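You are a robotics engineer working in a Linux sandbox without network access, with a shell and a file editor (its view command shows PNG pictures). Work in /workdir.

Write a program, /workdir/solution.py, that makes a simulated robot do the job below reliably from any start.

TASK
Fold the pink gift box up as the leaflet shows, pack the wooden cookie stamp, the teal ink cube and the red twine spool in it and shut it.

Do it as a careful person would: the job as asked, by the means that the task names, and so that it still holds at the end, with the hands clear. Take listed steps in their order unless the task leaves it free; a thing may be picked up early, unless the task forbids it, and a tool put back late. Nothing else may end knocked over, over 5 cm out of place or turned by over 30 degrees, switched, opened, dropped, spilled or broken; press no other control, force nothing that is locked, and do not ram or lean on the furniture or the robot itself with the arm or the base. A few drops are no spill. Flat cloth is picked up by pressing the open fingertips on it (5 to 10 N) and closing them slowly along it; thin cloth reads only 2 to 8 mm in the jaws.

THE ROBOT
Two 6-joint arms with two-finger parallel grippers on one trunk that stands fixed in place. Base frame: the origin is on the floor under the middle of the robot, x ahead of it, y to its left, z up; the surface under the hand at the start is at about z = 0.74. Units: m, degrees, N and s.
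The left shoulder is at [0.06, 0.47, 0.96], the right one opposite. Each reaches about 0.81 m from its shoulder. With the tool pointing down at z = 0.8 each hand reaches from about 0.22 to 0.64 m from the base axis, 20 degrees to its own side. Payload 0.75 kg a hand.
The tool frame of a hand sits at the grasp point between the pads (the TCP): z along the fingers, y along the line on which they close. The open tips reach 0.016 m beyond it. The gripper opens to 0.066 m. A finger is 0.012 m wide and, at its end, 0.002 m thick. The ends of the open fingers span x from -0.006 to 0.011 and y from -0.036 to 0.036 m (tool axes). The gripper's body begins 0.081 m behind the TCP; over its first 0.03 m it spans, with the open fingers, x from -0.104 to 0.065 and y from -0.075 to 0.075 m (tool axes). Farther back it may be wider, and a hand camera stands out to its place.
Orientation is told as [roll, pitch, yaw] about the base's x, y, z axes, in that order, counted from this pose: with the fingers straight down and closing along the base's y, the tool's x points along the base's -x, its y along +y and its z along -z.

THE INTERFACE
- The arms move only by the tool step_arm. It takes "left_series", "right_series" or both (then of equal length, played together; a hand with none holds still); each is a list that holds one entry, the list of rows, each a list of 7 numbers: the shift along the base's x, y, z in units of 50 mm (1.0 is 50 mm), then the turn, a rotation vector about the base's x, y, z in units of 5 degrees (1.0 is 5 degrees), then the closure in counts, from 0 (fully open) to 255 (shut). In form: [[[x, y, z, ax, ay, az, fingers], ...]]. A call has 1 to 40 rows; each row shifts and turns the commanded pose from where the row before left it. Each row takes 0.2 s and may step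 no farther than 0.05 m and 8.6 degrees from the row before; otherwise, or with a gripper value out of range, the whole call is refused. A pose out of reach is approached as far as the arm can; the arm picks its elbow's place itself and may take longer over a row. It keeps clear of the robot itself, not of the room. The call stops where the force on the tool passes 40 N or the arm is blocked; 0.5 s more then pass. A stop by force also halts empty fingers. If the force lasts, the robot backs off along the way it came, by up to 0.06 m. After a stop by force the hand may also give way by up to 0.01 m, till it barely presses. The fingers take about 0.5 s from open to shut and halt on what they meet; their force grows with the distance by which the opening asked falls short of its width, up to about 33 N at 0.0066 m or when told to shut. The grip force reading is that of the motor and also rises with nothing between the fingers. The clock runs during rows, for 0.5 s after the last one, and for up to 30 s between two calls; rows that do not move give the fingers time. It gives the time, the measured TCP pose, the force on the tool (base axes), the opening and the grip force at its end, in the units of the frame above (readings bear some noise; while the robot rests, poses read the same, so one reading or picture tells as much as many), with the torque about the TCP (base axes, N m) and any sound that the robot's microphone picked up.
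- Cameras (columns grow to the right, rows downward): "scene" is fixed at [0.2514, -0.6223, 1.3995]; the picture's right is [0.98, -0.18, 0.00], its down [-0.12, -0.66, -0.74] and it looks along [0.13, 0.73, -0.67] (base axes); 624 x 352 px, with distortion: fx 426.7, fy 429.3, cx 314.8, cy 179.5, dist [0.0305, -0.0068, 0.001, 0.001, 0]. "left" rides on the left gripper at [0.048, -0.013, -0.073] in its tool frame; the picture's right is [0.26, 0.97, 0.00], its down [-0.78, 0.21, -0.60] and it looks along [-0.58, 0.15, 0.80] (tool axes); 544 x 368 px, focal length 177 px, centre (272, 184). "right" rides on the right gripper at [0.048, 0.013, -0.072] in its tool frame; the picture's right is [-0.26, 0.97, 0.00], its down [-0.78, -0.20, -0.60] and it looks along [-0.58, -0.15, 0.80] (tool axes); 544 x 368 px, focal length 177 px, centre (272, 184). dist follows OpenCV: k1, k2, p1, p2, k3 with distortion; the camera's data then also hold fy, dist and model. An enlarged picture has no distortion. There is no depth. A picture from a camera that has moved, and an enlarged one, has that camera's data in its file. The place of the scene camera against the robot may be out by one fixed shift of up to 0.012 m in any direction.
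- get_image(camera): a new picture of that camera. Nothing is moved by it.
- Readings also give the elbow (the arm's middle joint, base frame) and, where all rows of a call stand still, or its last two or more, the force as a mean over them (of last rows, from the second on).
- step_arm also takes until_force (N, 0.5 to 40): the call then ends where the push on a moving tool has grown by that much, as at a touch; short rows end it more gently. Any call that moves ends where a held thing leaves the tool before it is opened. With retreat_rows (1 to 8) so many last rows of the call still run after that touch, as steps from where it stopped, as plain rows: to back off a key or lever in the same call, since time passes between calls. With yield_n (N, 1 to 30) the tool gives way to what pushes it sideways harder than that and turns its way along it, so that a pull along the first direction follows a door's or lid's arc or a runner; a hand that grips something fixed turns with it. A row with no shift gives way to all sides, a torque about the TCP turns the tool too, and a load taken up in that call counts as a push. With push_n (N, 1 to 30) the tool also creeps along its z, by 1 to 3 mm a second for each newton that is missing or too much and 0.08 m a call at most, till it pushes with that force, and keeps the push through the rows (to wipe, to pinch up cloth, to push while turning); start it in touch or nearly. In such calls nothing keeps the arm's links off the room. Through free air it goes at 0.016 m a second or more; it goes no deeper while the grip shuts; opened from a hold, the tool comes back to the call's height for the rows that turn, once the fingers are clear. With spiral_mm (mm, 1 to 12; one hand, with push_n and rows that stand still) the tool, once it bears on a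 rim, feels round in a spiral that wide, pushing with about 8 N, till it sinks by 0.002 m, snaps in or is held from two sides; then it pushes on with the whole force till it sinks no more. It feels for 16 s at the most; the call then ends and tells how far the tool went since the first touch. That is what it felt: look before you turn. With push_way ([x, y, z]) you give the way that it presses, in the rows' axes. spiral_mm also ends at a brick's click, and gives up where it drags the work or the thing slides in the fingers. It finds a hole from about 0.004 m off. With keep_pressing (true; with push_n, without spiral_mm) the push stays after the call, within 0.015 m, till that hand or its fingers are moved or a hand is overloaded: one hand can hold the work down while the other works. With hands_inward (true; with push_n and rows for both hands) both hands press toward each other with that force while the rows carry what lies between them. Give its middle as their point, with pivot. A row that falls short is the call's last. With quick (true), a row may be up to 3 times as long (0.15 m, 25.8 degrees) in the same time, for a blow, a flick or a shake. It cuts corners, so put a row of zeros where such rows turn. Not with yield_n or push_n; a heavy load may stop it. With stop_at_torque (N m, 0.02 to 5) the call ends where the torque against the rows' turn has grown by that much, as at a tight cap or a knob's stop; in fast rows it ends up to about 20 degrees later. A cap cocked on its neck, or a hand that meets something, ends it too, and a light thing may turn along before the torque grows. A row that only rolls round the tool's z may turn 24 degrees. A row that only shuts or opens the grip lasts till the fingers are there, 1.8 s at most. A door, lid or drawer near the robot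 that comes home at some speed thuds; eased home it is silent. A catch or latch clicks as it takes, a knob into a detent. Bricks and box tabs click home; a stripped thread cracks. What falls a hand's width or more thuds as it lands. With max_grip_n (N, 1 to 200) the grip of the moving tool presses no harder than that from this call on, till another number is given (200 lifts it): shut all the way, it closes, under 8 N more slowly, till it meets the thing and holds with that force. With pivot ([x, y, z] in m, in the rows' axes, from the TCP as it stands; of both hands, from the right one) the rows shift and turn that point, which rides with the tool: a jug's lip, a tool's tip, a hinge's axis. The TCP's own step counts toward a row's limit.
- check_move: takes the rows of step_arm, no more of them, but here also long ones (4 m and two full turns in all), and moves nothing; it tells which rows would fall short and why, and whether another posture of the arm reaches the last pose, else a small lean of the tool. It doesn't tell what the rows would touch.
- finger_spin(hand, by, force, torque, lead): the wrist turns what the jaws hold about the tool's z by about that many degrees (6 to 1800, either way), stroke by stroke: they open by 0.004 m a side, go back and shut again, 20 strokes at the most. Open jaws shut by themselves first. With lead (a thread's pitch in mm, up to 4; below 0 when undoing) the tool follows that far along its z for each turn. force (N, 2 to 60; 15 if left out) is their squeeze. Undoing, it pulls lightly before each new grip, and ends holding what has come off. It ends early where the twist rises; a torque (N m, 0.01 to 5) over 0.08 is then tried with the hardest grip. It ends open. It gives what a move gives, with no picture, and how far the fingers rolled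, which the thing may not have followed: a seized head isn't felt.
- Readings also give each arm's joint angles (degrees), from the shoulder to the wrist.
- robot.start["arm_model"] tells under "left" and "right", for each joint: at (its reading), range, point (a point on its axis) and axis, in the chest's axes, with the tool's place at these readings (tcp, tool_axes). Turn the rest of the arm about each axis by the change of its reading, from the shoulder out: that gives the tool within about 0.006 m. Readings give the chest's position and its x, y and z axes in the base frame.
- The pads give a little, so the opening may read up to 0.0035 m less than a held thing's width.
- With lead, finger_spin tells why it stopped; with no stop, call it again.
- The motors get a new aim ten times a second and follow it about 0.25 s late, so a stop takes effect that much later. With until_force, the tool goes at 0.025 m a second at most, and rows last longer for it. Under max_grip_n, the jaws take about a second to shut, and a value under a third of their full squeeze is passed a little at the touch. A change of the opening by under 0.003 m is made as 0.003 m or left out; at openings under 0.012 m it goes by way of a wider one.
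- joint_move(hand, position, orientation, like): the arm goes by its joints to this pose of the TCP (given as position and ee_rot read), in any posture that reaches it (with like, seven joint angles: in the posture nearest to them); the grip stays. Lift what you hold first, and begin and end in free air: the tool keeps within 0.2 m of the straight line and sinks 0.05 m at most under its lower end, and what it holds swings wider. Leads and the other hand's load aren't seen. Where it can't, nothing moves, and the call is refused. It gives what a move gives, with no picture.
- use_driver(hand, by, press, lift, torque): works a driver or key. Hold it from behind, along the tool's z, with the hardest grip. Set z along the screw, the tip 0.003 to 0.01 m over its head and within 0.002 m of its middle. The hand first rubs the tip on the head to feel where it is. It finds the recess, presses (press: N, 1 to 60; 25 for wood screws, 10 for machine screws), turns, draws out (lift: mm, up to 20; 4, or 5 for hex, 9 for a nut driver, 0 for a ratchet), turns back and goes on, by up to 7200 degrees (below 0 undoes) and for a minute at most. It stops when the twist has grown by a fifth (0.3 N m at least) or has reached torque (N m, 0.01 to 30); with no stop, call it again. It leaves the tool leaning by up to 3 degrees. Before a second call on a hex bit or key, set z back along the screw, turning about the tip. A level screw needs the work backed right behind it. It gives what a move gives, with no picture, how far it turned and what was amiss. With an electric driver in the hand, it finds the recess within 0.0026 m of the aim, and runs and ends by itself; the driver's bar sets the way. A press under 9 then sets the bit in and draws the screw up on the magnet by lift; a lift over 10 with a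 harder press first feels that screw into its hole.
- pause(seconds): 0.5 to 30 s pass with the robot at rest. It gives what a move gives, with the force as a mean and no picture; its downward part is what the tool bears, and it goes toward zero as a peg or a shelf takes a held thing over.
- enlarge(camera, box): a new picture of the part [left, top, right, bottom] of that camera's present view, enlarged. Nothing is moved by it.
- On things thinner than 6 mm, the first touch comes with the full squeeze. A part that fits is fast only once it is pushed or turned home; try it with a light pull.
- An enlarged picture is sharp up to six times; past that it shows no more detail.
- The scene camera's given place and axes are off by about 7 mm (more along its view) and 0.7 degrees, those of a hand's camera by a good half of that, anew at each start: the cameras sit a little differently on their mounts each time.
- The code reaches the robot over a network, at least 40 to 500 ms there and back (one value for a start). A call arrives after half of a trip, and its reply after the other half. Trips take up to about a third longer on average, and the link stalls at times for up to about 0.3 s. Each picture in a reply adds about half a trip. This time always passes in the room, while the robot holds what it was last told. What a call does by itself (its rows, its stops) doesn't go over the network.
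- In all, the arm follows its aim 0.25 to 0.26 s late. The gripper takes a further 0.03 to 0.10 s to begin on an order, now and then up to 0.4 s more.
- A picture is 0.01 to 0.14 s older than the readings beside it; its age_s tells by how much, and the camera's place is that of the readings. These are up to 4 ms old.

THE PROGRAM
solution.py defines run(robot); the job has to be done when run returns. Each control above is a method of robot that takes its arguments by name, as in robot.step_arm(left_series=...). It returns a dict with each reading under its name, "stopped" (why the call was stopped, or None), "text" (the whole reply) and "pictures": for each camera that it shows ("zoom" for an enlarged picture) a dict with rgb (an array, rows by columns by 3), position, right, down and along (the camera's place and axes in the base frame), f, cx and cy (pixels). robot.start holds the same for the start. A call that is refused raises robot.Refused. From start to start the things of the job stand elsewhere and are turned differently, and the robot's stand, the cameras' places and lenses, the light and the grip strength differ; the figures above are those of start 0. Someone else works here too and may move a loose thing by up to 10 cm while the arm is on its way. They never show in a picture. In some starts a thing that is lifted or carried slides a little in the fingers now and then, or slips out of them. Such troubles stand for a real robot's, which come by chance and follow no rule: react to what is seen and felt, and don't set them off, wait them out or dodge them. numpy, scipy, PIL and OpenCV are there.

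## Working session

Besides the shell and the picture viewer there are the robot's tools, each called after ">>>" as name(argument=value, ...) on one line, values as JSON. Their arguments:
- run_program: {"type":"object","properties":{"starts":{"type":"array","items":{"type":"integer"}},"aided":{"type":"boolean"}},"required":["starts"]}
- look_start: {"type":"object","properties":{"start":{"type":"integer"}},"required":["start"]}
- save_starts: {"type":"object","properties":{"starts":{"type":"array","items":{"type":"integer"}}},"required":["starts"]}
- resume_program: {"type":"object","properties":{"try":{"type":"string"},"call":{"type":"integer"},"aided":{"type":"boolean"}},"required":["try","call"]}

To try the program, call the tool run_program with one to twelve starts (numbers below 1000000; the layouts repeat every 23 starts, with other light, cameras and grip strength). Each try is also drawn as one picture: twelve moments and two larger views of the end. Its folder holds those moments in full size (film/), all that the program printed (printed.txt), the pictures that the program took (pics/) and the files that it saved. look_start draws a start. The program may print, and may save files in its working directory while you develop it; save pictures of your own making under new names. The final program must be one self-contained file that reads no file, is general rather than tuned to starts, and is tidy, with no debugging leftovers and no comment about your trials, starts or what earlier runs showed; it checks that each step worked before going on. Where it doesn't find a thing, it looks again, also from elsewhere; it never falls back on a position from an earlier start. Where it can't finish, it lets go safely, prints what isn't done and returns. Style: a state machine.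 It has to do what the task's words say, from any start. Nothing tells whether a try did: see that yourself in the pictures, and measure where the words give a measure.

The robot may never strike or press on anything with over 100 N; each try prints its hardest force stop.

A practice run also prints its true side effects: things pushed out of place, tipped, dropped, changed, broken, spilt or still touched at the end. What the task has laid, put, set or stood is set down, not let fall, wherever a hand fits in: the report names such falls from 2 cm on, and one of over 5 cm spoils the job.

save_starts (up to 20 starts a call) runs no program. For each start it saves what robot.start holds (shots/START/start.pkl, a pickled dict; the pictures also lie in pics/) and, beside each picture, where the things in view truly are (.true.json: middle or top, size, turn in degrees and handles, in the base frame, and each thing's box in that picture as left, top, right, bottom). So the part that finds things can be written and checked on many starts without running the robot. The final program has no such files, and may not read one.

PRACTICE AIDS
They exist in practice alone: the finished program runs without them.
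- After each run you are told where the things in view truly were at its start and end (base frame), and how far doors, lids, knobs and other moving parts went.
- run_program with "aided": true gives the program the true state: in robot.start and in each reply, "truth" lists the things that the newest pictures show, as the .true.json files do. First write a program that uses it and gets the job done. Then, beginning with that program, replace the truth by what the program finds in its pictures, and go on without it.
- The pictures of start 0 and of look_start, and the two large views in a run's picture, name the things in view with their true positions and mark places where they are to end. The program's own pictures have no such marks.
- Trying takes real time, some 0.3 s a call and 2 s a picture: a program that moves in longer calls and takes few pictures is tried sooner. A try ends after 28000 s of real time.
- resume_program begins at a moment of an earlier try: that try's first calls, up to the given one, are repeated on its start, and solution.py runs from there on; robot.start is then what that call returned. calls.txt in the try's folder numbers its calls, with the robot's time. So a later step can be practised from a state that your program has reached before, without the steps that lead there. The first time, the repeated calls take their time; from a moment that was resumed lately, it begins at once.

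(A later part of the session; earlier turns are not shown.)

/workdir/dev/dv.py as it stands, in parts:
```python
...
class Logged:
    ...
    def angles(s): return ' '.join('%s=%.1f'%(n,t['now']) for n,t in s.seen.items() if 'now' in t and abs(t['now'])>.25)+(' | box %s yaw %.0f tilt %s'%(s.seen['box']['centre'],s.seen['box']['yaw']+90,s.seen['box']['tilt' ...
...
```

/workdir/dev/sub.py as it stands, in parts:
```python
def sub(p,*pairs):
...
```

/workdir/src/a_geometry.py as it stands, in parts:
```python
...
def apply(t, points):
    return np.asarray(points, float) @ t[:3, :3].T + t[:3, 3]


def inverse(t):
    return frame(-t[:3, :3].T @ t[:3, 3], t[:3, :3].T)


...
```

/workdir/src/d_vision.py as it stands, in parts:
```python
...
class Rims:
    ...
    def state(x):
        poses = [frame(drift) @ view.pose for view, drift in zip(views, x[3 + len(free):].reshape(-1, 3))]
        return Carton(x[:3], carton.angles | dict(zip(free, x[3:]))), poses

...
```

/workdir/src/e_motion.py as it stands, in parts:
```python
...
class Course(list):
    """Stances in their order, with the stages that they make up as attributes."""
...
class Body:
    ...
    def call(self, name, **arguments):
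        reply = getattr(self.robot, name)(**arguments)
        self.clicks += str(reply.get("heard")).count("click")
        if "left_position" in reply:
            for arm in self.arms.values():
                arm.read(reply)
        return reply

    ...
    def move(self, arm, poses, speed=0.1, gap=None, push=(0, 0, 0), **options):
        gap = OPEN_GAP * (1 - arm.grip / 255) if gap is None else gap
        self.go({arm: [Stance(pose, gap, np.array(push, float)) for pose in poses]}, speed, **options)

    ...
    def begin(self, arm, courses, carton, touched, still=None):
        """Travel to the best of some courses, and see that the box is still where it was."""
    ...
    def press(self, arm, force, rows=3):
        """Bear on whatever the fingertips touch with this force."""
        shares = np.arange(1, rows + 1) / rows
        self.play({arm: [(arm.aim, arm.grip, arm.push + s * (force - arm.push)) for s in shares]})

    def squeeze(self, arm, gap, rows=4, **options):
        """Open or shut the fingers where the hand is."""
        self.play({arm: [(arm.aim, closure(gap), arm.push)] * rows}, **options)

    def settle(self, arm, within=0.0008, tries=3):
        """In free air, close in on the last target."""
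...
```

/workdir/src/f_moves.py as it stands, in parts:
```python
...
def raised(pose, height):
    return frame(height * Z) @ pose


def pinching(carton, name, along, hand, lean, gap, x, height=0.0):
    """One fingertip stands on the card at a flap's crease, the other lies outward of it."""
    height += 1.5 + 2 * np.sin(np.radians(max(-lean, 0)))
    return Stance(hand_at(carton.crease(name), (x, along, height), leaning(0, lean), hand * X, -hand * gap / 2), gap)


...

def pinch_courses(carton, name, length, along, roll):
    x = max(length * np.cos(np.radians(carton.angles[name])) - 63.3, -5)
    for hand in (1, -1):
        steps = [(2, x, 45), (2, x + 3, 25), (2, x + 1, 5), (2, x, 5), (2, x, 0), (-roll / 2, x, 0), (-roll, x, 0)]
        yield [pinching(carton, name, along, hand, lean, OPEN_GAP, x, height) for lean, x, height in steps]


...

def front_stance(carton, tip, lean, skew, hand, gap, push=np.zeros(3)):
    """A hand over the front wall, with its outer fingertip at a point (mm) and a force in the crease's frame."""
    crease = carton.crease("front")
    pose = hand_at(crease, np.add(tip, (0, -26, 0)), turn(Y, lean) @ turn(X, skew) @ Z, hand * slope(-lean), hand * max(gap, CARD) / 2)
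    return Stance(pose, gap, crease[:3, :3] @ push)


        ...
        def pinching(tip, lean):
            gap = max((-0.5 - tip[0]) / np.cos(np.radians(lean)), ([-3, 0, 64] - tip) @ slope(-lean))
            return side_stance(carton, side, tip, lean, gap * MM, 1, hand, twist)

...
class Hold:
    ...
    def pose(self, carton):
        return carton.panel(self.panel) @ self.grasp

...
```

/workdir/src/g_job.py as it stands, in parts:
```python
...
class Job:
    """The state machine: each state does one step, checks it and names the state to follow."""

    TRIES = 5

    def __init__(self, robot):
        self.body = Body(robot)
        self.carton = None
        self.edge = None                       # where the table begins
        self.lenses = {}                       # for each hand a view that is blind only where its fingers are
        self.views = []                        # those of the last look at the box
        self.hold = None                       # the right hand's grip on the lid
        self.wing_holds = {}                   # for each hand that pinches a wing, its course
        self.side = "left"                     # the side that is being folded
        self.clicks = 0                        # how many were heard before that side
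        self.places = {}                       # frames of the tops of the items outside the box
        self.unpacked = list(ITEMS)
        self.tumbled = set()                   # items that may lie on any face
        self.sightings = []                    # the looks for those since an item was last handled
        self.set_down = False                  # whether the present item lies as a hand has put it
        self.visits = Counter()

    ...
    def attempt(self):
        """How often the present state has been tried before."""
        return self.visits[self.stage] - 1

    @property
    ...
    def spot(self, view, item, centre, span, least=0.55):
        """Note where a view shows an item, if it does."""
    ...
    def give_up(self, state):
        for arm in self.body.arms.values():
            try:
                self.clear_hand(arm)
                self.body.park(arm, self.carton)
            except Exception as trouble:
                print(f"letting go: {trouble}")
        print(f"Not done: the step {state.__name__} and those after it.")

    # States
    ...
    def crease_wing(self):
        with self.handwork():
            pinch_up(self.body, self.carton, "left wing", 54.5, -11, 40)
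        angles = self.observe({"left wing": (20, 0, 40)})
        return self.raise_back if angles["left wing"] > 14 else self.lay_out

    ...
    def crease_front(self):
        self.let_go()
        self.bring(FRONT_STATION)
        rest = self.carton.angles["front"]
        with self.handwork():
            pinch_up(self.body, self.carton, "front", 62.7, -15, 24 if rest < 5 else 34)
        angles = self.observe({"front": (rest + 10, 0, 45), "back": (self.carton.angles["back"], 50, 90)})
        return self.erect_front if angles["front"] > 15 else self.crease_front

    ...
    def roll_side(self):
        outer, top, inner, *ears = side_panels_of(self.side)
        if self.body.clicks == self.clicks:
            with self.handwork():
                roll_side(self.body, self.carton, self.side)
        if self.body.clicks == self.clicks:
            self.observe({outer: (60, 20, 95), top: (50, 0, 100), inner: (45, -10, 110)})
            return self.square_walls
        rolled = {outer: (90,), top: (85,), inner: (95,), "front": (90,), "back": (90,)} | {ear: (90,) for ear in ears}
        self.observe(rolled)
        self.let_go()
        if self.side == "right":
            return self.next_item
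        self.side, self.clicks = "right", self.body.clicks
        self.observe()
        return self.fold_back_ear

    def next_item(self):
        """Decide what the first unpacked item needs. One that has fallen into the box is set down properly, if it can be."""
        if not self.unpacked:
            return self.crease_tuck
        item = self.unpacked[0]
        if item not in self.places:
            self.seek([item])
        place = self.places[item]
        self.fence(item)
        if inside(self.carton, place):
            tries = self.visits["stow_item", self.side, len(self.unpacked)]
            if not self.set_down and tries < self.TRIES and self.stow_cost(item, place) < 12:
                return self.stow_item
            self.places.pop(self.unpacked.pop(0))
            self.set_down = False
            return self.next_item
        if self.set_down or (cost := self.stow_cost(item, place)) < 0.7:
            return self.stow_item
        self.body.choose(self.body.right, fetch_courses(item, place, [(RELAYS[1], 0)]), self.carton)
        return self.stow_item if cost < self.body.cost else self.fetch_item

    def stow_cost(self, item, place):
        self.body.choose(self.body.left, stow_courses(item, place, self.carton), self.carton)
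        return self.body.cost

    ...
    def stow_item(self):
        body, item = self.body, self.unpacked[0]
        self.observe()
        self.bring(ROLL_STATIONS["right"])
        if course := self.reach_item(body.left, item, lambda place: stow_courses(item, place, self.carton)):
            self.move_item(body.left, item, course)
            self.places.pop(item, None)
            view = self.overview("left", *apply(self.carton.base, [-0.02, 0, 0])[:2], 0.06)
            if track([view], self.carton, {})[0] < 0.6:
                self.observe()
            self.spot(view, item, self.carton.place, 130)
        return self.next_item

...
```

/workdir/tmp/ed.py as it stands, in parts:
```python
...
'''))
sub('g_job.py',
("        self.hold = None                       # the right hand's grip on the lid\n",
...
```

```bash
cd /workdir; cat src/e_motion.py; cat dev/build.sh; cat dev/pinches.py; cat dev/sub.py
```

```text
class Trouble(Exception):
    """A step did not work."""


class Moved(Trouble):
    """A thing is not where it was seen."""


class Stance(NamedTuple):
    """Where a hand's fingertips are to be, its opening, and the force that it puts on the work."""
    pose: np.ndarray
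    gap: float
    push: np.ndarray = np.zeros(3)


class Course(list):
    """Stances in their order, with the stages that they make up as attributes."""

    def __init__(self, **stages):
        super().__init__(stance for stage in stages.values() for stance in stage)
        vars(self).update(stages)


def closure(gap):
    return 255 * (1 - np.clip(gap / OPEN_GAP, 0, 1))


def finger_size(depth):
    """Half the width, and the thickness, of a finger so many millimetres from its end."""
    return 6 + 24 * min(depth / 52, 1), 2 + 25 * min(depth / 52, 1)


def hand_balls():
    """Balls that fill a shut hand: centre in the tip frame, radius, and the way in which they open."""
    balls = []
    for depth, s, k in product((10, 20, 32, 46, 64, 84), (1, -1), (-1, 0, 1)):
        width, thickness = finger_size(depth)
        balls.append((k * (width - thickness / 2), s * thickness / 2, -depth, thickness / 2, s))
    balls += [(x, y, -114, 18, 0) for x, y in product((-15, 11), (-59, -30, 0, 30, 59))]
    balls += [(x, y, z, 16, 0) for x, y, z in product((-91, -65), (-10, 10), (-112, -135))]
    balls += [(47, y, -108, 17, 0) for y in (-14, 14)] + [(0, 0, z, 36, 0) for z in (-150, -185, -216)]
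    return np.array(balls) * [MM, MM, MM, MM, 0.5]


HAND_BALLS = hand_balls()
ARM_RADII = np.r_[HAND_BALLS[:, 3], [0.033] * 5]
LEAST_BEND = np.radians(40)                # with a straighter elbow the force readings run wild


def arm_balls(arm, q, gap):
    pose, joints, _ = arm.chain.links(q)
    forearm = joints[4] + np.linspace(0.15, 0.9, 5)[:, None] * (joints[2] - joints[4])
    return np.vstack([apply(pose, HAND_BALLS[:, :3] + gap * HAND_BALLS[:, 4:] * Y), forearm])


def room_left(centres, carton, touched=()):
    """Distance of points from the box's panels, but for those to be touched."""
    room = np.ones(centres.shape[:-1])
    for shape, name in product([carton, *carton.coming] if carton else (), PANELS):
        if name not in touched:
            beyond, height = shape.beside(name, centres)
            room = np.minimum(room, np.hypot(np.maximum(beyond, 0), height) - CARD / 2)
    return room


class Body:
    """Both arms and the cameras."""

    def __init__(self, robot):
        self.robot = robot
        self.arms = {side: Arm(robot.start, side) for side in SIDES}
        self.left, self.right = self.arms["left"], self.arms["right"]
        self.clicks = 0
        self.blocks = []                       # frames and half sizes of the things to keep clear of
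        self.wary = True                       # the box lies loose, so somebody may have moved it

    def call(self, name, **arguments):
        reply = getattr(self.robot, name)(**arguments)
        self.clicks += str(reply.get("heard")).count("click")
        if "left_position" in reply:
            for arm in self.arms.values():
                arm.read(reply)
        return reply

    def look(self, camera):
        self.call("pause", seconds=0.5)
        return View(self.call("get_image", camera=camera)["pictures"][camera], self.arms.get(camera))

    def trace(self, courses, speed):
        """Joint angles, closure and force for each row and arm, on straight lines through the stances."""
        paths = {arm: [] for arm in courses}
        last = {arm: Stance(arm.target, OPEN_GAP * (1 - arm.grip / 255), arm.push) for arm in courses}
        for stances in zip(*courses.values()):
            count = 1
            for arm, new in zip(courses, stances):
                distance, angle = apart(last[arm].pose, new.pose)
                count = max(count, distance / (0.2 * speed), angle / 6.5, abs(new.gap - last[arm].gap) / 0.022)
            count = int(np.ceil(count - 1e-6))
            for arm, new in zip(courses, stances):
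                old, q = last[arm], paths[arm][-1][0] if paths[arm] else arm.aim
                for share in np.arange(1, count + 1) / count:
                    q, miss = arm.chain.solve(blend(old.pose, new.pose, share), q)
                    if miss > 0.002:
                        raise Trouble(f"the {arm.side} hand does not reach {np.round(new.pose[:3, 3], 3)}")
                    gap, push = old.gap + share * (new.gap - old.gap), old.push + share * (new.push - old.push)
                    paths[arm].append((q, closure(gap), push))
                last[arm] = new
        return paths

    def play(self, paths, keep=False, **options):
        """Run joint paths, given by arm. A stop is passed over where a row falls barely short, or where a thing
        leaves fingers that are not to keep it; any other is trouble."""
        first, length = 0, max(len(path) for path in paths.values())
        while first < length:
            rows = range(first, min(first + 40, length))
            series = {arm.side + "_series": [[arm.row(*path[min(k, len(path) - 1)]) for k in rows]]
                      for arm, path in paths.items()}
            reply = self.call("step_arm", **series, **options)
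            stopped, first = reply["stopped"], rows.stop
            if "out of reach" in reply["text"] and not stopped:
                for arm in paths:
                    arm.restart(1.0)
                short = re.search(r"row (\d+): .*short by 0.0(0[0-4]\d*)? m and [0-5]\.\d+ deg", reply["text"])
                if not short:
                    raise Trouble("a hand fell short of its way")
                first = rows.start + int(short[1])
            if stopped:
                self.restart(paths)
                if "left the tool" not in stopped:
                    raise Trouble("a hand was stopped on its way")
                if keep:
                    raise Trouble("the fingers have lost their hold")
                first = rows.start + max(int(re.search(r"row (\d+)|$", stopped)[1] or 0) - 1, 1)

    def restart(self, moving):
        """A stop drops the commands of both arms; one that stood still takes up its place and its push again."""
        idle = {arm: (arm.aim, arm.push) for arm in self.arms.values() if arm not in moving}
        for arm in self.arms.values():
            arm.restart(1.0 if arm in idle else 0.45)
        for arm, (aim, push) in idle.items():
            self.play({arm: [(aim, arm.grip, share * push) for share in (0.5, 1)]})

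    def swing(self, arm, aim):
        """Go by the joints, which alone gets the wrist safely through its straight posture; tells whether it went."""
        state, goal = dict(vars(arm)), arm.lead(aim, arm.grip, np.zeros(3))
        angles = Rotation.from_matrix(goal[:3, :3] @ DOWN).as_euler("xyz", degrees=True)
        try:
            reply = self.call("joint_move", hand=arm.side, position=goal[:3, 3].tolist(), orientation=angles.tolist(),
                              like=np.insert(np.degrees(aim - arm.offset), 2, 0).tolist())
        except self.robot.Refused:
            vars(arm).update(state)
            return False
        if reply["stopped"]:
            self.restart([arm])
            raise Trouble("a hand was stopped on its way")
        arm.command, arm.astray = goal @ frame(TIP), False
        return True

    def go(self, courses, speed, **options):
        self.play(self.trace(courses, speed), **options)

    def move(self, arm, poses, speed=0.1, gap=None, push=(0, 0, 0), **options):
        gap = OPEN_GAP * (1 - arm.grip / 255) if gap is None else gap
        self.go({arm: [Stance(pose, gap, np.array(push, float)) for pose in poses]}, speed, **options)

    def follow(self, arm, stances, speed, lever=1.2, **options):
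        """Go through stances at work that gives way together with the hand that holds it."""
        holder = self.other(arm)
        origin, shift = holder.pose[:3, 3], np.eye(4)
        for stance in stances:
            self.go({arm: [stance._replace(pose=shift @ stance.pose)]}, speed, **options)
            shift = frame(lever * (holder.pose[:3, 3] - origin) * [1, 1, 0])

    def other(self, arm):
        return self.left if arm is self.right else self.right

    def clearances(self, arm, path, gaps, carton, touched=()):
        """For each set of joint angles, the room around the arm; the fingertips may come down to the table."""
        other = self.other(arm)
        centres = np.array([arm_balls(arm, q, gap) for q, gap in zip(path, gaps)])
        between = cdist(centres.reshape(-1, 3), arm_balls(other, other.aim, other.gap)) - ARM_RADII
        between = between.min(1).reshape(len(path), -1) - 0.012
        over_table = np.where(ARM_RADII > 0.01, centres[..., 2] - TABLE, 1)
        as_read = np.array([arm_balls(arm, q - arm.offset, OPEN_GAP) for q in path])
        stand = np.maximum(as_read[..., 0] - STAND[0], as_read[..., 2] - STAND[1]) - GUARD
        blocks = [(np.abs(apply(inverse(place), centres)) - half).max(-1) for place, half in self.blocks]
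        rooms = [room_left(centres, carton, touched), between, over_table, stand, *blocks]
        return (np.minimum.reduce(rooms) - ARM_RADII).min(1)

    def choose(self, arm, courses, carton, touched=(), still=None):
        """Of some courses, the one that leaves the arm most at ease, and its first joint angles.
        The box lies still for so many stances."""
        rated = sorted(((*arm.chain.postures([s.pose for s in course]), course) for course in courses),
                       key=lambda entry: entry[0])
        best = (np.inf, None, None)
        for cost, path, course in rated:
            if cost >= best[0]:
                break
            room = self.clearances(arm, path, [s.gap for s in course], carton, touched)[:still].min()
            best = min(best, (cost + discomfort([room / 0.01]), path[0], course), key=lambda entry: entry[0])
        self.cost = best[0]
        return best[2], arm.chain.solve(best[2][0].pose, best[1])[0]

    def route(self, arm, goal, gap, carton):
        """Joint angles, one set a row, of a way through free air to the goal's joint angles."""
        def lifted(q, height):
            lift = arm.chain.solve(raised(backed(arm.chain.forward(q), height / 3), height), q)[0]
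            return lift + max(min(LEAST_BEND, q[2]) - lift[2], 0) * np.array([0, -0.5, 1, 0, -0.5 * np.cos(lift[3]), 0])

        def rows(corners):
            path = [corners[0]]
            for a, b in zip(corners, corners[1:]):
                frames = [arm.chain.forward(a + s * (b - a)) for s in np.linspace(0, 1, 7)]
                distance, angle = 6 * np.max([apart(*pair) for pair in zip(frames, frames[1:])], 0)
                count = int(np.ceil(max(distance / 0.035, angle / 7, np.degrees(np.abs(b - a).max()) / 10)))
                path += [a + (b - a) * (k + 1) / count for k in range(count)]
            return path

        rest = arm.chain.postures([arm.rest_pose])[1][0]
        heights = sorted(product((0, 0.06, 0.14), repeat=2), key=sum)
        best = (-1, None)
        for via, (first, last) in product(([], [rest]), heights):
            path = rows([arm.aim, lifted(arm.aim, first), *via, lifted(goal, last), goal]) + [goal]
            room = self.clearances(arm, path, [gap] * len(path), carton)
            above = [apply(arm.chain.forward(q), [0, 0, 0])[2] - TABLE for q in path]
            room = np.minimum(room, above)
            best = max(best, (room.min() - min(0.015, room[0], room[-1]), path), key=lambda pair: pair[0])
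            if best[0] > -0.002:
                break
        return best[1][1:]

    def travel(self, arm, courses, carton, touched=(), still=None):
        """Go through free air to the beginning of the best of some courses, and give that course."""
        course, goal = self.choose(arm, courses, carton, touched, still)
        if apart(arm.chain.forward(goal), course[0].pose)[0] > 0.002:
            raise Trouble(f"the {arm.side} hand does not reach {np.round(course[0].pose[:3, 3], 3)}")
        path = self.route(arm, goal, max(course[0].gap, arm.gap), carton)
        straight = [k for k, q in enumerate(path) if abs(q[4]) < np.radians(14)]
        rows = [(q, closure(course[0].gap), np.zeros(3)) for q in path]
        if arm.astray and not straight:
            straight = [len(path) - 1]
        if straight:
            beyond = min(straight[-1] + 1, len(path) - 1)
            self.play({arm: rows[:straight[0]]})
            rows = rows[beyond if self.swing(arm, path[beyond]) else straight[0]:]
        self.play({arm: rows})
        return course

    def begin(self, arm, courses, carton, touched, still=None):
        """Travel to the best of some courses, and see that the box is still where it was."""
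        course = self.travel(arm, courses, carton, touched, still)
        if self.wary:
            views = [self.look(arm.side)]
            share, count = agreement(views, refine(views, carton, carton.shown, (6, 4)), carton.shown, 3)
            if count > 20 and share < 0.45:
                raise Moved("the box is not where it was")
        return course

    def lookouts(self, arm, carton, foci, leans, distances):
        """Tip frames in easy reach, with their joint angles, in which a hand points at one of some foci."""
        for focus, heading, lean, roll, distance in product(foci, range(0, 360, 45), leans, range(0, 360, 90), distances):
            pose = backed(frame(focus, hand_axes(heading, lean, roll)), distance)
            cost, path = arm.chain.postures([pose])
            if cost < 0.15 and path[0, 4] > 0 and self.clearances(arm, path, [OPEN_GAP], carton)[0] > 0.03:
                yield pose, path[0]

    def look_from(self, arm, pose, carton):
        self.travel(arm, [[Stance(pose, OPEN_GAP)]], carton)
        return self.look(arm.side)

    def park(self, arm, carton):
        self.travel(arm, [[Stance(arm.rest_pose, OPEN_GAP)]], carton)

    def press(self, arm, force, rows=3):
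        """Bear on whatever the fingertips touch with this force."""
        shares = np.arange(1, rows + 1) / rows
        self.play({arm: [(arm.aim, arm.grip, arm.push + s * (force - arm.push)) for s in shares]})

    def squeeze(self, arm, gap, rows=4, **options):
        """Open or shut the fingers where the hand is."""
        self.play({arm: [(arm.aim, closure(gap), arm.push)] * rows}, **options)

    def settle(self, arm, within=0.0008, tries=3):
        """In free air, close in on the last target."""
        for _ in range(tries):
            if not within < apart(arm.pose, arm.target)[0] < 0.02:
                break
            lack = arm.aim - arm.offset - arm.q
            arm.learn_sag(0.7)
            arm.sense = np.where(np.abs(lack) > np.radians(0.12), np.sign(lack), arm.sense)
            self.play({arm: [(arm.aim, arm.grip, arm.push)] * 2})


#!/bin/bash
cd /workdir; python3 - <<'P'
import glob,re
s='\n\n'.join(open(f).read().strip('\n')+'\n' for f in sorted(glob.glob('src/[a-x]_*.py')))
open('solution.py','w').write(s)
P
python3 -m py_compile solution.py && wc -l solution.py
import sys; sys.path.insert(0,'/workdir/dev')
from dv import *
for d in sorted(sum((glob.glob('/workdir/runs/%s_*'%r) for r in sys.argv[1:]),[])):
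    log=load_log(d); S,_=pickle.load(open(d+'/states.pkl','rb')); out=[]
    for n,(name,kw,r) in enumerate(log):
        if kw.get('max_grip_n')==6:
            A=pickle.loads(S[n])[0]['left']; P=pickle.loads(S[n-1])[0]['left']
            T={SHORT(t['name']):t for t in r.get('truth',[])}
            after=next(({SHORT(t['name']):t for t in l[2].get('truth',[])} for l in log[n+4:n+9] if l[0]=='get_image'),{})
            k='front' if T.get('back',{}).get('now',0)>30 or after.get('back',{}).get('now',0)>30 else 'Llid_wing'
            tips=[apply(P.pose,[0,s*.033,0]) for s in(1,-1)]
            out.append('%s g%.1f>%.1f z%.1f/%.1f F%d a%.0f'%(k[0],r['left_finger_gap']*1e3,log[n+1][2]['left_finger_gap']*1e3,*[(t[2]-TABLE)*1e3 for t in tips],log[n-1][2]['left_ft_force'][2],after.get(k,{}).get('now',-1)))
    print(d[-11:],' | '.join(out))
def sub(p,*pairs):
    p='/workdir/src/'+p if '/' not in p else p; s=open(p).read()
    for a,b in pairs:
        if isinstance(a,tuple):
            i=s.index(a[0]); j=s.index(a[1],i) if a[1] else len(s); s=s[:i]+b+s[j:]
        else:
            assert s.count(a)==1,(p,a,s.count(a)); s=s.replace(a,b)
    open(p,'w').write(s)
```

```bash
cd /workdir; python3 dev/pinches.py 091 2>&1 | tail -50; cat src/a_geometry.py | head -40
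```

```text
091_start73 L g59.3>55.2 z-0.8/1.9 F15 a19 | f g63.9>61.6 z2.1/-0.5 F16 a11 | f g62.1>58.4 z2.3/0.0 F15 a24
091_start75 L g59.9>55.9 z3.5/0.7 F18 a-1 | f g65.1>64.4 z3.6/0.6 F17 a11 | f g62.5>59.9 z3.7/0.7 F19 a24
091_start79 L g60.4>57.0 z3.0/0.5 F16 a-1 | f g64.4>63.2 z3.0/0.6 F18 a9 | f g63.9>61.9 z3.0/0.8 F12 a23
091_start80 L g64.9>45.4 z3.9/1.2 F20 a0 | L g57.8>55.0 z3.6/1.2 F19 a-1 | f g61.0>60.7 z3.6/1.2 F17 a10 | f g61.2>59.8 z3.6/0.9 F15 a24
091_start81 L g58.6>55.9 z3.0/0.3 F19 a-1 | f g60.5>60.2 z3.0/0.8 F23 a11 | f g64.3>59.7 z2.8/0.4 F24 a22
091_start82 L g58.8>54.9 z3.2/0.5 F13 a-1 | f g63.6>62.7 z3.4/1.1 F16 a11 | f g62.7>60.9 z3.3/0.7 F19 a24
091_start83 L g64.2>44.0 z1.7/4.4 F22 a0 | L g59.0>52.8 z1.9/4.4 F25 a19 | f g64.2>62.9 z4.5/1.9 F20 a10 | f g62.0>58.5 z4.6/2.0 F23 a24
091_start84 L g58.1>54.9 z0.4/2.7 F23 a-1 | f g53.6>51.8 z5.0/2.2 F21 a-0 | f g64.4>53.6 z2.9/0.2 F15 a0 | f g61.6>55.3 z2.7/0.4 F16 a-1 | f g62.3>60.9 z2.9/0.4 F20 a10 | f g62.6>59.8 z2.8/0.1 F19 a23
091_start85 L g59.2>56.2 z1.8/4.2 F15 a-1 | f g64.4>62.9 z3.8/1.2 F16 a10 | f g61.4>59.6 z3.6/1.2 F22 a24
091_start86 L g59.2>52.5 z0.5/3.0 F18 a20 | f g58.1>54.6 z3.8/1.6 F23 a0 | f g61.9>60.9 z3.7/1.1 F20 a11 | f g61.6>59.8 z3.9/1.3 F21 a24
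091_start87 L g59.3>55.9 z3.8/1.2 F16 a-1 | f g62.4>61.4 z3.4/1.0 F28 a10 | f g60.5>59.5 z3.5/1.1 F23 a23
091_start88 L g57.7>54.6 z1.5/3.9 F18 a-1 | f g56.9>52.6 z3.4/1.7 F31 a0 | f g62.8>61.6 z3.5/1.1 F24 a-1 | f g63.2>60.8 z3.6/1.0 F16 a23
import re
from collections import Counter
from contextlib import contextmanager, suppress
from copy import copy
from itertools import product
from typing import NamedTuple

import cv2
import numpy as np
from scipy.ndimage import map_coordinates
from scipy.spatial.distance import cdist
from scipy.spatial.transform import Rotation

MM = 0.001
TABLE = 0.74
CARD = 0.003
SIDES = ("left", "right")
X, Y, Z = np.eye(3)
DOWN = np.diag([-1.0, 1.0, -1.0])          # tool axes with the fingers straight down
TIP = np.array([0.0025, 0.0, 0.016])       # middle of the fingertips in the tool frame
OPEN_GAP = 0.066
STAND = (0.15, 0.83)                       # front edge and top of the plate that the arms stand on
GUARD = 0.022                              # the arms refuse to come nearer to it


def unit(v):
    v = np.asarray(v, float)
    return v / np.linalg.norm(v)


def cross(a, b):
    a, b = np.asarray(a, float), np.asarray(b, float)
    return a[..., [1, 2, 0]] * b[..., [2, 0, 1]] - a[..., [2, 0, 1]] * b[..., [1, 2, 0]]


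def rotation(v):
    """Matrix of a rotation vector."""
    x, y, z = v
    angle = (x * x + y * y + z * z) ** 0.5
    if angle < 1e-12:
```

```bash
cd /workdir; cat dev/stub.py; cat dev/dj.py; sed -n 300,340p src/f_moves.py; diff -q solution.py dev/stub.py
```

```text
import sys; sys.path.insert(0,'/workdir/dev')
from dj import *
def run(robot): play(robot,quiet=True)
"""Job with logging: compares vision with the truth (if aided), snapshots each state for resuming."""
import sys; sys.path.insert(0,'/workdir/dev')
import dv
from dv import *
from vt import diff
def short(c,names=None): return ' '.join('%s=%.0f'%(ABBR[n],c.angles[n]) for n in (names or ABBR) if names or abs(c.angles[n])>1.5)+' |%.0f %.0f %.0f'%tuple(c.place*[1e3,1e3,57.3])
_track=dv.track; TR=[]
def track(views,carton,doubts):
    r=_track(views,carton,doubts); TR.append(r[0]); return r
dv.track=track
_agree=dv.agreement; AG=[]
def agreement(views,carton,names,reach=2):
    r=_agree(views,carton,names,reach)
    if reach==3: AG.append('%.2f/%d'%r)
    return r
dv.agreement=agreement
_cal=dv.calibrate
def calibrate(arms,found,place):
    r=_cal(arms,found,place); print('  calib',len(found),'misfit %.2f'%r[1],[np.degrees(a.offset).round(1).tolist() for a in arms]); return r
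dv.calibrate=calibrate
def clock(R): return next((l[2]['t'] for l in R.log[::-1] if 't' in l[2]),0)
class DevJob(Job):
    G=None; use_truth=False; until=None
    def setup(s): s.obs=[]; s.snaps={}; s.last={}; s.t0=time.time()
    def step(s,state):
        R=s.body.robot; s.body.robot=None
        s.snaps[R.n]=pickle.dumps(({k:v for k,v in vars(s).items() if k not in('obs','snaps','use_truth','until','lenses','views','sightings')},state.__name__,R.T,[(a.side,i) for i,a in enumerate(s.lenses)]))
        s.body.robot=R; s.head='[%d %ds] %s'%(R.n,clock(R),state.__name__)
        if state.__name__ in(s.until if isinstance(s.until,tuple) else (s.until,)): print(s.head,'STOP'); return None
        if state.__name__ not in('next_item',): print(s.head)
        nxt=Job.step(s,state)
        if state.__name__=='calibrate' and 'box' in R.T and nxt==s.find_items:
            s.G=gauge_of(R,s.carton.place); print('  gauge',(apply(s.G,[.35,.2,0])-[.35,.2,0])[:2]*1e3)
        if state.__name__=='calibrate': pickle.dump({a.side:{k:v for k,v in vars(l).items() if k!='arm'} for a,l in s.lenses.items()},open('lenses.pkl','wb')); s.lens_file=os.path.abspath('lenses.pkl')
        return nxt
    def recover(s,trouble):
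        if not isinstance(trouble,Trouble): import traceback; print(''.join(traceback.format_exception(trouble)[-3:]))
        Job.recover(s,trouble)
    def observe(s,changes=None,place=None,arm=None):
        R=s.body.robot; before=s.carton; n0=R.n; del TR[:]
        try: Job.observe(s,changes,place,arm)
        finally:
            c=s.carton; t=None; seen={}
            for l in R.log[len(R.log)-(R.n-n0):]:
                if l[0]=='get_image': seen.update({SHORT(x['name']):x for x in l[2].get('truth',[])})
            if s.G is not None and seen:
                R.seen=seen; t=truth(R,s.G); t=Carton(t.place+[0,0,2*np.pi*round((c.place[2]-t.place[2])/2/np.pi)],{n:t.angles[n] if tname(n) in seen else c.angles[n] for n in PANELS if n!='base'})
            ref=t or c; names=[n for n in ABBR if abs(ref.angles[n]-s.last.get(n,0))>2.5 or n in(changes or{}) and changes[n][1:]]
            s.last.update({n:ref.angles[n] for n in names})
            print('    ',short(ref,names) if names else short(ref,['back']),'tilt%d'%seen['box']['tilt'] if seen.get('box',{}).get('tilt') else '','~',' '.join('%.2f'%x for x in TR),('err '+diff(c,t,seen,3)) if t else '',*(['chk']+AG if AG else [])); del AG[:]
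            s.obs.append(dict(n0=n0,n=R.n,before=(before.place,before.angles),changes=changes,place=place,truth=t and (t.place,t.angles),seen=set(seen)))
            if t and s.use_truth: s.carton=t
        return s.carton.angles
    def spot(s,view,item,centre,span,least=.55):
        R=s.body.robot; t=R.seen.get(SHORT(item.name)); sc=spot_item(view,item,np.array([*centre[:2],TABLE+ITEM_HEIGHT+.002]),span)[0]; del BL[:]
        ok=Job.spot(s,view,item,centre,span,least); P=s.places.get(item) if ok else None; e=''
        if t and s.G is not None: e=('err %.0f %.0f yaw %.0f'%(*(P[:2,3]-apply(s.G,t['centre'])[:2])*1e3,(np.degrees(np.arctan2(P[1,0],P[0,0]))-t['yaw']+45)%90-45) if ok else 'MISSED %s'%t['centre'])+' tilt%d'%t['tilt']
        print('    ',R.n,item.name.split()[-1],'%.2f'%sc,*BL,(P[:3,3]*1e3).round() if ok else '',e)
        return ok
BL=[]; _sb=dv.spot_block
def spot_block(*a):
    r=_sb(*a); BL.append('blk %.2f'%r[0]); return r
dv.spot_block=spot_block
class Tee:
    "everything goes to trace.txt, only anomalies to the run's output"
    def __init__(s): s.out=sys.stdout; s.f=open('trace.txt','w'); s.buf=''; s.n=0
    def write(s,t):
        s.f.write(t); s.f.flush(); s.buf+=t
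        while '\n' in s.buf:
            l,s.buf=s.buf.split('\n',1)
            if re.search(r'^[a-z_ ]+: |Not done|The box is|force on the tool|blocked|end, real|Error',l):
                s.n+=1
                if s.n<8 or 'end, real' in l or 'Not done' in l: s.out.write(l[:110]+'\n')
    def flush(s): s.out.flush()
def play(robot,resume=None,use_truth=False,until=None,state=None,prepare=None,quiet=False):
    R=Logged(robot)
    if quiet and real(robot): sys.stdout=Tee()
    if resume:
        d=rundir(resume[0]); V,name,T,_=pickle.loads(pickle.load(open(d+'/snaps.pkl','rb'))[resume[1]])
        J=DevJob.__new__(DevJob); vars(J).update(V); J.body.robot=R; R.n=resume[1]; R.T={**T,**R.T}; J.lenses={}; J.sightings=[]
        for side,v in pickle.load(open(J.lens_file,'rb')).items():
            l=View.__new__(View); vars(l).update(v); l.arm=J.body.arms[side]; J.lenses[l.arm]=l
        last=J.last; J.setup(); J.last=last; first=getattr(J,state or name)
    else: J=DevJob(R); J.setup(); first=None
    J.use_truth,J.until=use_truth,until
    if prepare: prepare(J)
    try: J.run(first)
    finally:
        print('[%d %ds] end, real %ds'%(R.n,clock(R),time.time()-J.t0))
        if real(robot): R.save(); pickle.dump(J.snaps,open('snaps.pkl','wb')); pickle.dump(J.obs,open('obs.pkl','wb'))
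    return J
    """The upright fingertips come down on the flat left side (third stance) and take the box through some places."""
    for heading in (0, 180):
        poses = [hand_at(lying(*place), (0, 138, 3), Z, turn(Z, heading) @ X) for place in (carton.place, *places)]
        yield [Stance(pose, OPEN_GAP) for pose in (raised(poses[0], 0.04), raised(poses[0], 0.006), *poses)]


def drag(body, carton, places, force=22):
    arm = body.left
    course = body.begin(arm, drag_courses(carton, places), carton, side_panels_of("left")[:3], 3)
    body.go({arm: course[1:2]}, 0.1)
    body.settle(arm)
    body.go({arm: course[2:3]}, 0.02)
    body.press(arm, -force * Z)
    stances = []
    for old, new in zip(course[2:], course[3:]):
        way = (new.pose - old.pose)[:3, 3]
        push = -force * Z + 0.45 * force * way / max(np.linalg.norm(way), 0.005)
        stances += [Stance(blend(old.pose, new.pose, share), OPEN_GAP, push) for share in (0.05, 1)]
    body.go({arm: stances}, 0.05)
    body.press(arm, -force * Z)
    body.move(arm, [raised(arm.target, 0.003), raised(arm.target, 0.04)])


def push_ear(body, arm, carton, side, end, top=156):
    course = body.travel(arm, ear_courses(carton, side, end, top), carton, [f"{side} {end} ear"])
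    body.go({arm: course[1:2]}, 0.08)
    body.settle(arm)
    body.go({arm: course[2:9]}, 0.04)
    body.call("pause", seconds=4)
    body.go({arm: course[9:]}, 0.04)


def lid_courses(carton, side, height):
    """The fingers reach over a wing, one on each face, as far as the lid."""
    s = sign_of(side)
    for pitch, hand in product((10, 22), (1, -1)):
        pose = hand_at(carton.flap("lid"), (height, s * 55, 0), turn(Z, -s * pitch) @ Y * s, hand * Z)
        yield [Stance(backed(pose, 0.1), 0.05), Stance(pose, 0.05)]


def carry_courses(carton, places):
```

```bash
cd /workdir; cat src/b_arm.py; sed -n 1,60p src/d_witems.py
```

```text
def discomfort(margins):
    """Cost of margins that are ample at 1 and used up at 0."""
    return float((np.maximum(1 - np.array(margins), 0) ** 2).sum())


class Chain:
    """Kinematics of one arm, up to the middle of its fingertips."""

    JOINTS = [0, 1, 3, 4, 5, 6]

    def __init__(self, start, side):
        model = start["arm_model"][side]
        chest = np.array(start["chest position"])
        self.rest = np.radians(model["at"])[self.JOINTS]
        self.limits = np.radians(model["range"])[self.JOINTS]
        self.points = np.array(model["point"])[self.JOINTS] + chest
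        self.axes = np.array([unit(model["axis"][j]) for j in self.JOINTS])
        axes = Rotation.from_matrix(np.array(model["tool_axes"]).T).as_matrix()
        self.tip = frame(np.array(model["tcp"]) + chest, axes) @ frame(TIP)
        self.upright = self.links(np.zeros(6))

    def links(self, q):
        """Tip frame, and each joint's point and axis."""
        r, t = np.eye(3), np.zeros(3)
        points, axes = np.empty((6, 3)), np.empty((6, 3))
        for j in range(6):
            points[j], axes[j] = r @ self.points[j] + t, r @ self.axes[j]
            r = r @ rotation(self.axes[j] * (q[j] - self.rest[j]))
            t = points[j] - r @ self.points[j]
        return frame(t, r) @ self.tip, points, axes

    def forward(self, q):
        return self.links(q)[0]

    def jacobian(self, q):
        pose, points, axes = self.links(q)
        return pose, np.vstack([cross(axes, pose[:3, 3] - points).T, axes.T])

    def droop(self, q):
        """How far the arm's own weight pulls each joint past its command."""
        pose, points, axes = self.links(q)
        weights = [(1, 0.79, 0.3 * points[1] + 0.7 * points[2]), (2, 0.32, (points[2] + points[3]) / 2),
                   (3, 0.41, (points[3] + points[4]) / 2), (4, 0.12, points[4]),
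                   (5, 0.6, apply(pose, [-0.015, 0, -0.115]))]
        torque = sum(cross(at - points, -9.81 * mass * Z) * (np.arange(6) <= last)[:, None]
                     for last, mass, at in weights)
        return (torque * axes).sum(1) * np.radians([0, 0.145, 0.19, 0.8, 0.8, 0])

    def solve(self, goal, q):
        """Joint angles nearest to q for a tip frame, and what is still missing (m)."""
        weights = np.array([1, 1, 1, 0.3, 0.3, 0.3])
        for _ in range(40):
            pose, jac = self.jacobian(q)
            miss = np.r_[goal[:3, 3] - pose[:3, 3], rotvec(goal[:3, :3] @ pose[:3, :3].T)] * weights
            if np.abs(miss).max() < 5e-6:
                break
            jac = jac * weights[:, None]
            step = np.linalg.solve(jac.T @ jac + 1e-5 * np.eye(6), jac.T @ miss)
            q = np.clip(q + step * min(1, 0.4 / np.abs(step).max()), *self.limits.T)
        return q, np.linalg.norm(miss)

    def postures(self, poses):
        """Joint angles along some tip frames, and how badly the arm likes them (0 at best, 1 and more at a limit)."""
        poses = np.array(poses)
        tip, points, axes = self.upright
        upper, fore = points[2] - points[1], points[4] - points[2]
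        a, b = np.linalg.norm(upper), np.linalg.norm(fore)
        reach = (poses @ np.r_[apply(inverse(tip), points[4]), 1])[:, :3] - points[1]
        d = np.linalg.norm(reach, axis=1)
        swing, slope = np.arctan2(reach[:, 1], reach[:, 0]), np.arccos(reach[:, 2] / d)
        shoulder = slope - np.arccos(np.clip((a * a + d * d - b * b) / (2 * a * d), -1, 1))
        forearm = slope + np.arccos(np.clip((b * b + d * d - a * a) / (2 * b * d), -1, 1))
        shoulder -= np.arctan2(upper[0], upper[2])
        wrist = Rotation.from_euler("ZY", np.c_[swing, forearm]).inv() * Rotation.from_matrix(
            poses[:, :3, :3] @ tip[:3, :3].T)
        q = np.c_[swing, shoulder, forearm - shoulder, wrist.as_euler("ZYZ")]
        options = []
        for flip in (0, 1):
            option = q * [1, 1, 1, 1, 1 - 2 * flip, 1] + flip * np.pi * np.array([0, 0, 0, 1, 0, 1])
            rolls = np.unwrap(option[:, [3, 5]], axis=0)
            option[:, [3, 5]] = rolls - 2 * np.pi * np.round((rolls.max(0) + rolls.min(0)) / (4 * np.pi))
            option *= axes.sum(1).round()
            slack = np.degrees(np.minimum(option - self.limits[:, 0], self.limits[:, 1] - option)).min()
            whirl = np.degrees(np.abs(np.diff(option[:, 3]))).max(initial=0)
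            ease = [(0.6 - d.max()) / 0.09, (d.min() - 0.17) / 0.08, slack / 15, 1.4 - whirl / 50,
                    0.3 + np.degrees(np.abs(option[:, 4])).min() / 30]
            options.append((discomfort(ease) + 0.01 * np.abs(option[:, 3]).mean(), option))
        return min(options, key=lambda pair: pair[0])


class Arm:
    """One arm: its calibration, its commanded pose and the play of its joints."""

    FRICTION = np.radians([0.2, 0.58, 0.45, 0.15, 0.1, 0.22])
    STIFFNESS = np.array([100, 390, 300, 60, 70, 20])

    def __init__(self, start, side):
        self.side = side
        self.chain = Chain(start, side)
        self.offset = np.zeros(6)              # true joint angles less the readings
        self.mount = np.zeros(6)               # shift and turn of the camera on its mount
        self.read(start)
        self.command = frame(self.chain.forward(self.q - self.chain.droop(self.q))[:3, 3], DOWN)
        self.sag = np.zeros(6)                 # lead of the command that the model misses
        self.sense = np.zeros(6)               # which way each joint last went
        self.aim = self.q + self.offset
        self.strain = np.zeros(6)
        self.push = np.zeros(3)
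        self.grip = 0
        self.astray = True                     # the command is not known exactly, as after a stop

    def read(self, reply):
        angles = Rotation.from_euler("xyz", reply[self.side + "_ee_rot"], degrees=True)
        self.reading = frame(reply[self.side + "_position"], angles.as_matrix() @ DOWN) @ frame(TIP)
        coarse = np.radians(reply[self.side + "_joint angles"])[Chain.JOINTS]
        pose, jac = self.chain.jacobian(coarse)
        miss = self.reading[:3, 3] - pose[:3, 3]
        self.q = coarse + jac[:3].T @ np.linalg.solve(jac[:3] @ jac[:3].T + 1e-4 * np.eye(3), miss)
        self.gap = reply[self.side + "_finger_gap"]
        self.force = np.array(reply[self.side + "_ft_force"])

    @property
    def rest_pose(self):
        return frame([0.3, 0.4 if self.side == "left" else -0.3, 0.98], DOWN)

    @property
    def pose(self):
        """Where the fingertips truly are."""
        return self.chain.forward(self.q + self.offset)

    @property
    def target(self):
        """Where the fingertips were last sent."""
        return self.chain.forward(self.aim)

    def lead(self, aim, grip, push):
        """Aim at these true joint angles, this closure and this force on the work; gives the TCP pose to command."""
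        strain = self.chain.jacobian(aim)[1][:3].T @ push / self.STIFFNESS
        moved = aim + strain - self.aim - self.strain
        self.sense = np.clip(self.sense + moved / np.radians(0.06), -1, 1)
        self.aim, self.strain, self.grip, self.push = aim, strain, grip, push
        lead = self.sag + strain + self.sense * self.FRICTION - self.chain.droop(aim)
        return self.chain.forward(aim - self.offset + lead) @ frame(-TIP)

    def row(self, aim, grip, push):
        """The step_arm row toward such an aim; what one row cannot hold is left for the next."""
        old, new = self.command @ frame(-TIP), self.lead(aim, grip, push)
        distance, angle = apart(old, new)
        new = blend(old, new, 1 / max(1, distance / 0.049, angle / 8.4))
        self.command = new @ frame(TIP)
        shift = (new[:3, 3] - old[:3, 3]) / 0.05
        spin = np.degrees(rotvec(new[:3, :3] @ old[:3, :3].T)) / 5
        return [float(v) for v in np.r_[shift, spin]] + [int(round(grip))]

    def learn_sag(self, share):
        """After a move through free air, take up what the joints still lack."""
        self.sag = np.clip(self.sag + share * (self.aim - self.offset - self.q), -0.015, 0.015)

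    def restart(self, sunk):
        """After a stop the command is the pose of that moment, from which the arm has sunk by a share of its droop."""
        self.command = self.chain.forward(self.q - sunk * self.chain.droop(self.q))
        self.aim, self.astray = self.q + self.offset, True
        self.sense, self.strain, self.push = np.zeros(6), np.zeros(6), np.zeros(3)




class Item(NamedTuple):
    """A thing to pack: its width and that of its top's colour (mm), that hue, and its spot and the hand's lean in the box."""
    name: str
    width: int
    size: int
    hue: tuple
    spot: tuple
    lean: float


ITEMS = (Item("teal ink cube", 34, 34, (0.19, 0.40), (27, 29), 22),
         Item("red twine spool", 38, 28, (0.67, 0.175), (27, -28), 22),
         Item("wooden cookie stamp", 40, 40, (0.385, 0.345), (-20, 0), 4))
ITEM_HEIGHT = 0.019


def bulk(item, place):
    """For an item with its top at a place, the width at which it is gripped and its height; it may stand on its edge."""
    return (ITEM_HEIGHT, item.width * MM) if place[2, 3] > TABLE + 0.029 else (item.width * MM, ITEM_HEIGHT)


def top_view(view, place, span):
    """The view's colours in the level plane of a frame, one pixel a millimetre, and where they are known."""
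    steps = np.arange(-span, span + 1) * MM
    points = apply(place, np.stack([*np.meshgrid(steps, steps), 0 * np.add.outer(steps, steps)], -1))
    pixels = view.project(points).astype(np.float32)
    known = cv2.remap(1 - view.blind, pixels, None, cv2.INTER_NEAREST) * (dots(points - view.pose[:3, 3], view.pose[:3, 2]) > 0.02)
    return cv2.remap(view.colour, pixels, None, cv2.INTER_LINEAR) + 0.02, known.astype(np.float32)


def shifted(image, right, down):
    return np.roll(image, (-int(round(down)), -int(round(right))), (0, 1))


def stencil(size, skirt):
    """Weights for a coloured top: its sides, whose foot is seen shifted by the skirt, count neither way; a border counts against."""
    half, reach = size // 2, size // 2 + 5 + int(np.abs(skirt).max())
    weights = np.zeros((2 * reach + 1,) * 2, np.float32)
    for grown, weight, steps in ((half + 4, -1.5, 12), (half, 0, 12), (half, 1, 1)):
        for middle in np.round(np.linspace((0, 0), skirt, steps)).astype(int) + reach:
            cv2.rectangle(weights, (middle - grown).tolist(), (middle + grown).tolist(), weight, -1)
    return weights


def likeness(item, colour, known, skirt):
    """For each pixel of a top view, how well the item's top fits there with its sides along the rows and columns."""
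    shares, half = colour[..., :2] / colour.sum(-1, keepdims=True), item.size // 2
    if "wooden" not in item.name:
        away = np.linalg.norm(shares - item.hue, axis=-1) / np.linalg.norm(np.subtract(item.hue, 1 / 3))
        tint = np.clip(2 - 2.5 * away, 0, 1) * np.clip(colour.max(-1) / (0.66 * max(item.hue)), 0, 1) ** 2
        return cv2.filter2D(tint.astype(np.float32), -1, stencil(item.size, skirt)) / (0.8 * item.size ** 2)
    wood = cv2.blur((np.linalg.norm(shares - item.hue, axis=-1) < 0.042) * known, (item.size - 6,) * 2)
    shade = np.log(colour) * known[..., None]
    trusted = cv2.erode(known, np.ones((7, 7)))
    sides = 1.0
    for right, down in ((1, 0), (0, 1)):
        step = (shifted(shade, 2 * right, 2 * down) - shifted(shade, -2 * right, -2 * down)) * trusted[..., None]
        step = cv2.blur(step, (1 + (item.size - 6) * down, 1 + (item.size - 6) * right))
```

```bash
cd /workdir; cp -r src keep/src_091
python3 - <<'P'
import sys; sys.path.insert(0,'dev')
from sub import sub
sub('f_moves.py',
(("def pinch_courses(","def front_stance("),
'''def pinch_courses(carton, name, length, along, roll, tilt=1.6):
    """The open hand stands astride a flap, tilted so that the outer fingertip is lower than the card's top."""
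    edge = length * np.cos(np.radians(carton.angles[name]))
    x = max(edge - 63.3, -5)
    for hand in (1, -1):
        def astride(height=0.0, out=0.0, lean=tilt, gap=OPEN_GAP):
            return pinching(carton, name, along, hand, lean, gap, x + out, height)

        yield Course(start=[astride(45)], over=[astride(25, 3), astride(5, 1)], near=[astride(5)], down=[astride()],
                     close=[astride(gap=(edge - x - 2) * MM)], roll=[astride(lean=-roll / 2), astride(lean=-roll)])


def pinch_up(body, carton, name, length, along, roll, attempt):
    """Lift a flap a little: the outer fingertip pinches its edge, and the hand rolls in about the inner one."""
    arm, crease, load = body.left, carton.crease(name), -24 * Z
    courses = pinch_courses(carton, name, length, along, roll, (1.6, 2.2, 1.0)[attempt % 3])
    course = body.begin(arm, courses, carton, list(PANELS))
    hand = np.sign(course[0].pose[:3, 1] @ crease[:3, 0])
    body.go({arm: course.over}, 0.08)
    body.go({arm: course.near}, 0.1)
    body.settle(arm)
    body.go({arm: course.down}, 0.02)
    body.press(arm, load)
    body.squeeze(arm, (length - 9) * MM, 3, max_grip_n=6)
    body.move(arm, [course.close[0].pose], 0.004, push=load)
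    gap = arm.gap
    x = (apply(inverse(crease), arm.pose[:3, 3])[0] - gap / 2) / MM
    rolling = [pinching(carton, name, along, hand, -lean, gap, x).pose for lean in (0, 2, *np.linspace(4, roll, 6))]
    body.move(arm, rolling, 0.05, push=load)
    body.call("pause", seconds=3)
    body.move(arm, rolling[-2:-5:-1], 0.05, push=load / 3)
    body.squeeze(arm, OPEN_GAP, 3)
    body.move(arm, [raised(arm.target, 0.003), pinching(carton, name, along, hand, 0, OPEN_GAP, x + 4, 45).pose])


'''))
sub('g_job.py',
("    TRIES = 5\n","    TRIES = 10\n"),
('''        """How often the present state has been tried before."""
        return self.visits[self.stage] - 1
''','''        """How often the present state has been tried before; the count, and what varies with it, starts anew after five."""
        return (self.visits[self.stage] - 1) % 5

    def tries(self, state):
        """How often a state has been entered for the present side and item."""
        return self.visits[state.__name__, self.side, len(self.unpacked)]
'''),
('pinch_up(self.body, self.carton, "left wing", 54.5, -11, 40)','pinch_up(self.body, self.carton, "left wing", 54.5, -11, 40, self.attempt)'),
('24 if rest < 5 else 34)','24 if rest < 5 else 34, self.attempt * (rest < 5))'),
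('''            tries = self.visits["stow_item", self.side, len(self.unpacked)]
            if not self.set_down and tries < self.TRIES and self.stow_cost(item, place) < 12:
''','''            if not self.set_down and self.tries(self.stow_item) < 5 and self.stow_cost(item, place) < 12:
'''),
('''        if self.set_down or (cost := self.stow_cost(item, place)) < 0.7:
''','''        failures = max(self.tries(self.stow_item) - self.tries(self.fetch_item), 0)
        if self.set_down or (cost := self.stow_cost(item, place) + 0.5 * failures) < 0.7:
'''),
('''            self.places.pop(item, None)
            view =''','''            goal = self.places.pop(item, None)
            view ='''),
('''            self.spot(view, item, self.carton.place, 130)
''','''            if not self.spot(view, item, self.carton.place, 130) and self.set_down:
                self.spot(view, item, goal[:3, 3], 8, 0.28)
'''),
('''        self.clicks = 0                        # how many were heard before that side
''','''        self.clicks = 0                        # how many were heard before that side
        self.folded = False                    # whether both sides have clicked home
'''),
('''        if self.side == "right":
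            return self.next_item
''','''        if self.side == "right":
            self.folded = True
            return self.next_item
'''),
('''        print(f"Not done: the step {state.__name__} and those after it.")
''','''        rest = ["folding the box"] * (not self.folded) + [f"packing the {item.name}" for item in self.unpacked]
        print(f"Not done: {', '.join([*rest, 'shutting the lid'])}. The step {state.__name__} did not work.")
'''))
P
grep -n "tries\|visits" src/g_job.py; ls runs | head -8; ls runs/00[1-4]*/pics | grep -i zoom | head
```

```text
43:        self.visits = Counter()
52:        self.visits[self.stage] += 1
53:        if self.visits[self.stage] > self.TRIES * (3 if state == self.next_item else 1):
67:        return (self.visits[self.stage] - 1) % 5
69:    def tries(self, state):
71:        return self.visits[state.__name__, self.side, len(self.unpacked)]
405:            if not self.set_down and self.tries(self.stow_item) < 5 and self.stow_cost(item, place) < 12:
410:        failures = max(self.tries(self.stow_item) - self.tries(self.fetch_item), 0)
002_start1
003_start7
004_start7
005_start7
006_start1
007_start1
008_start1
009_start1
```

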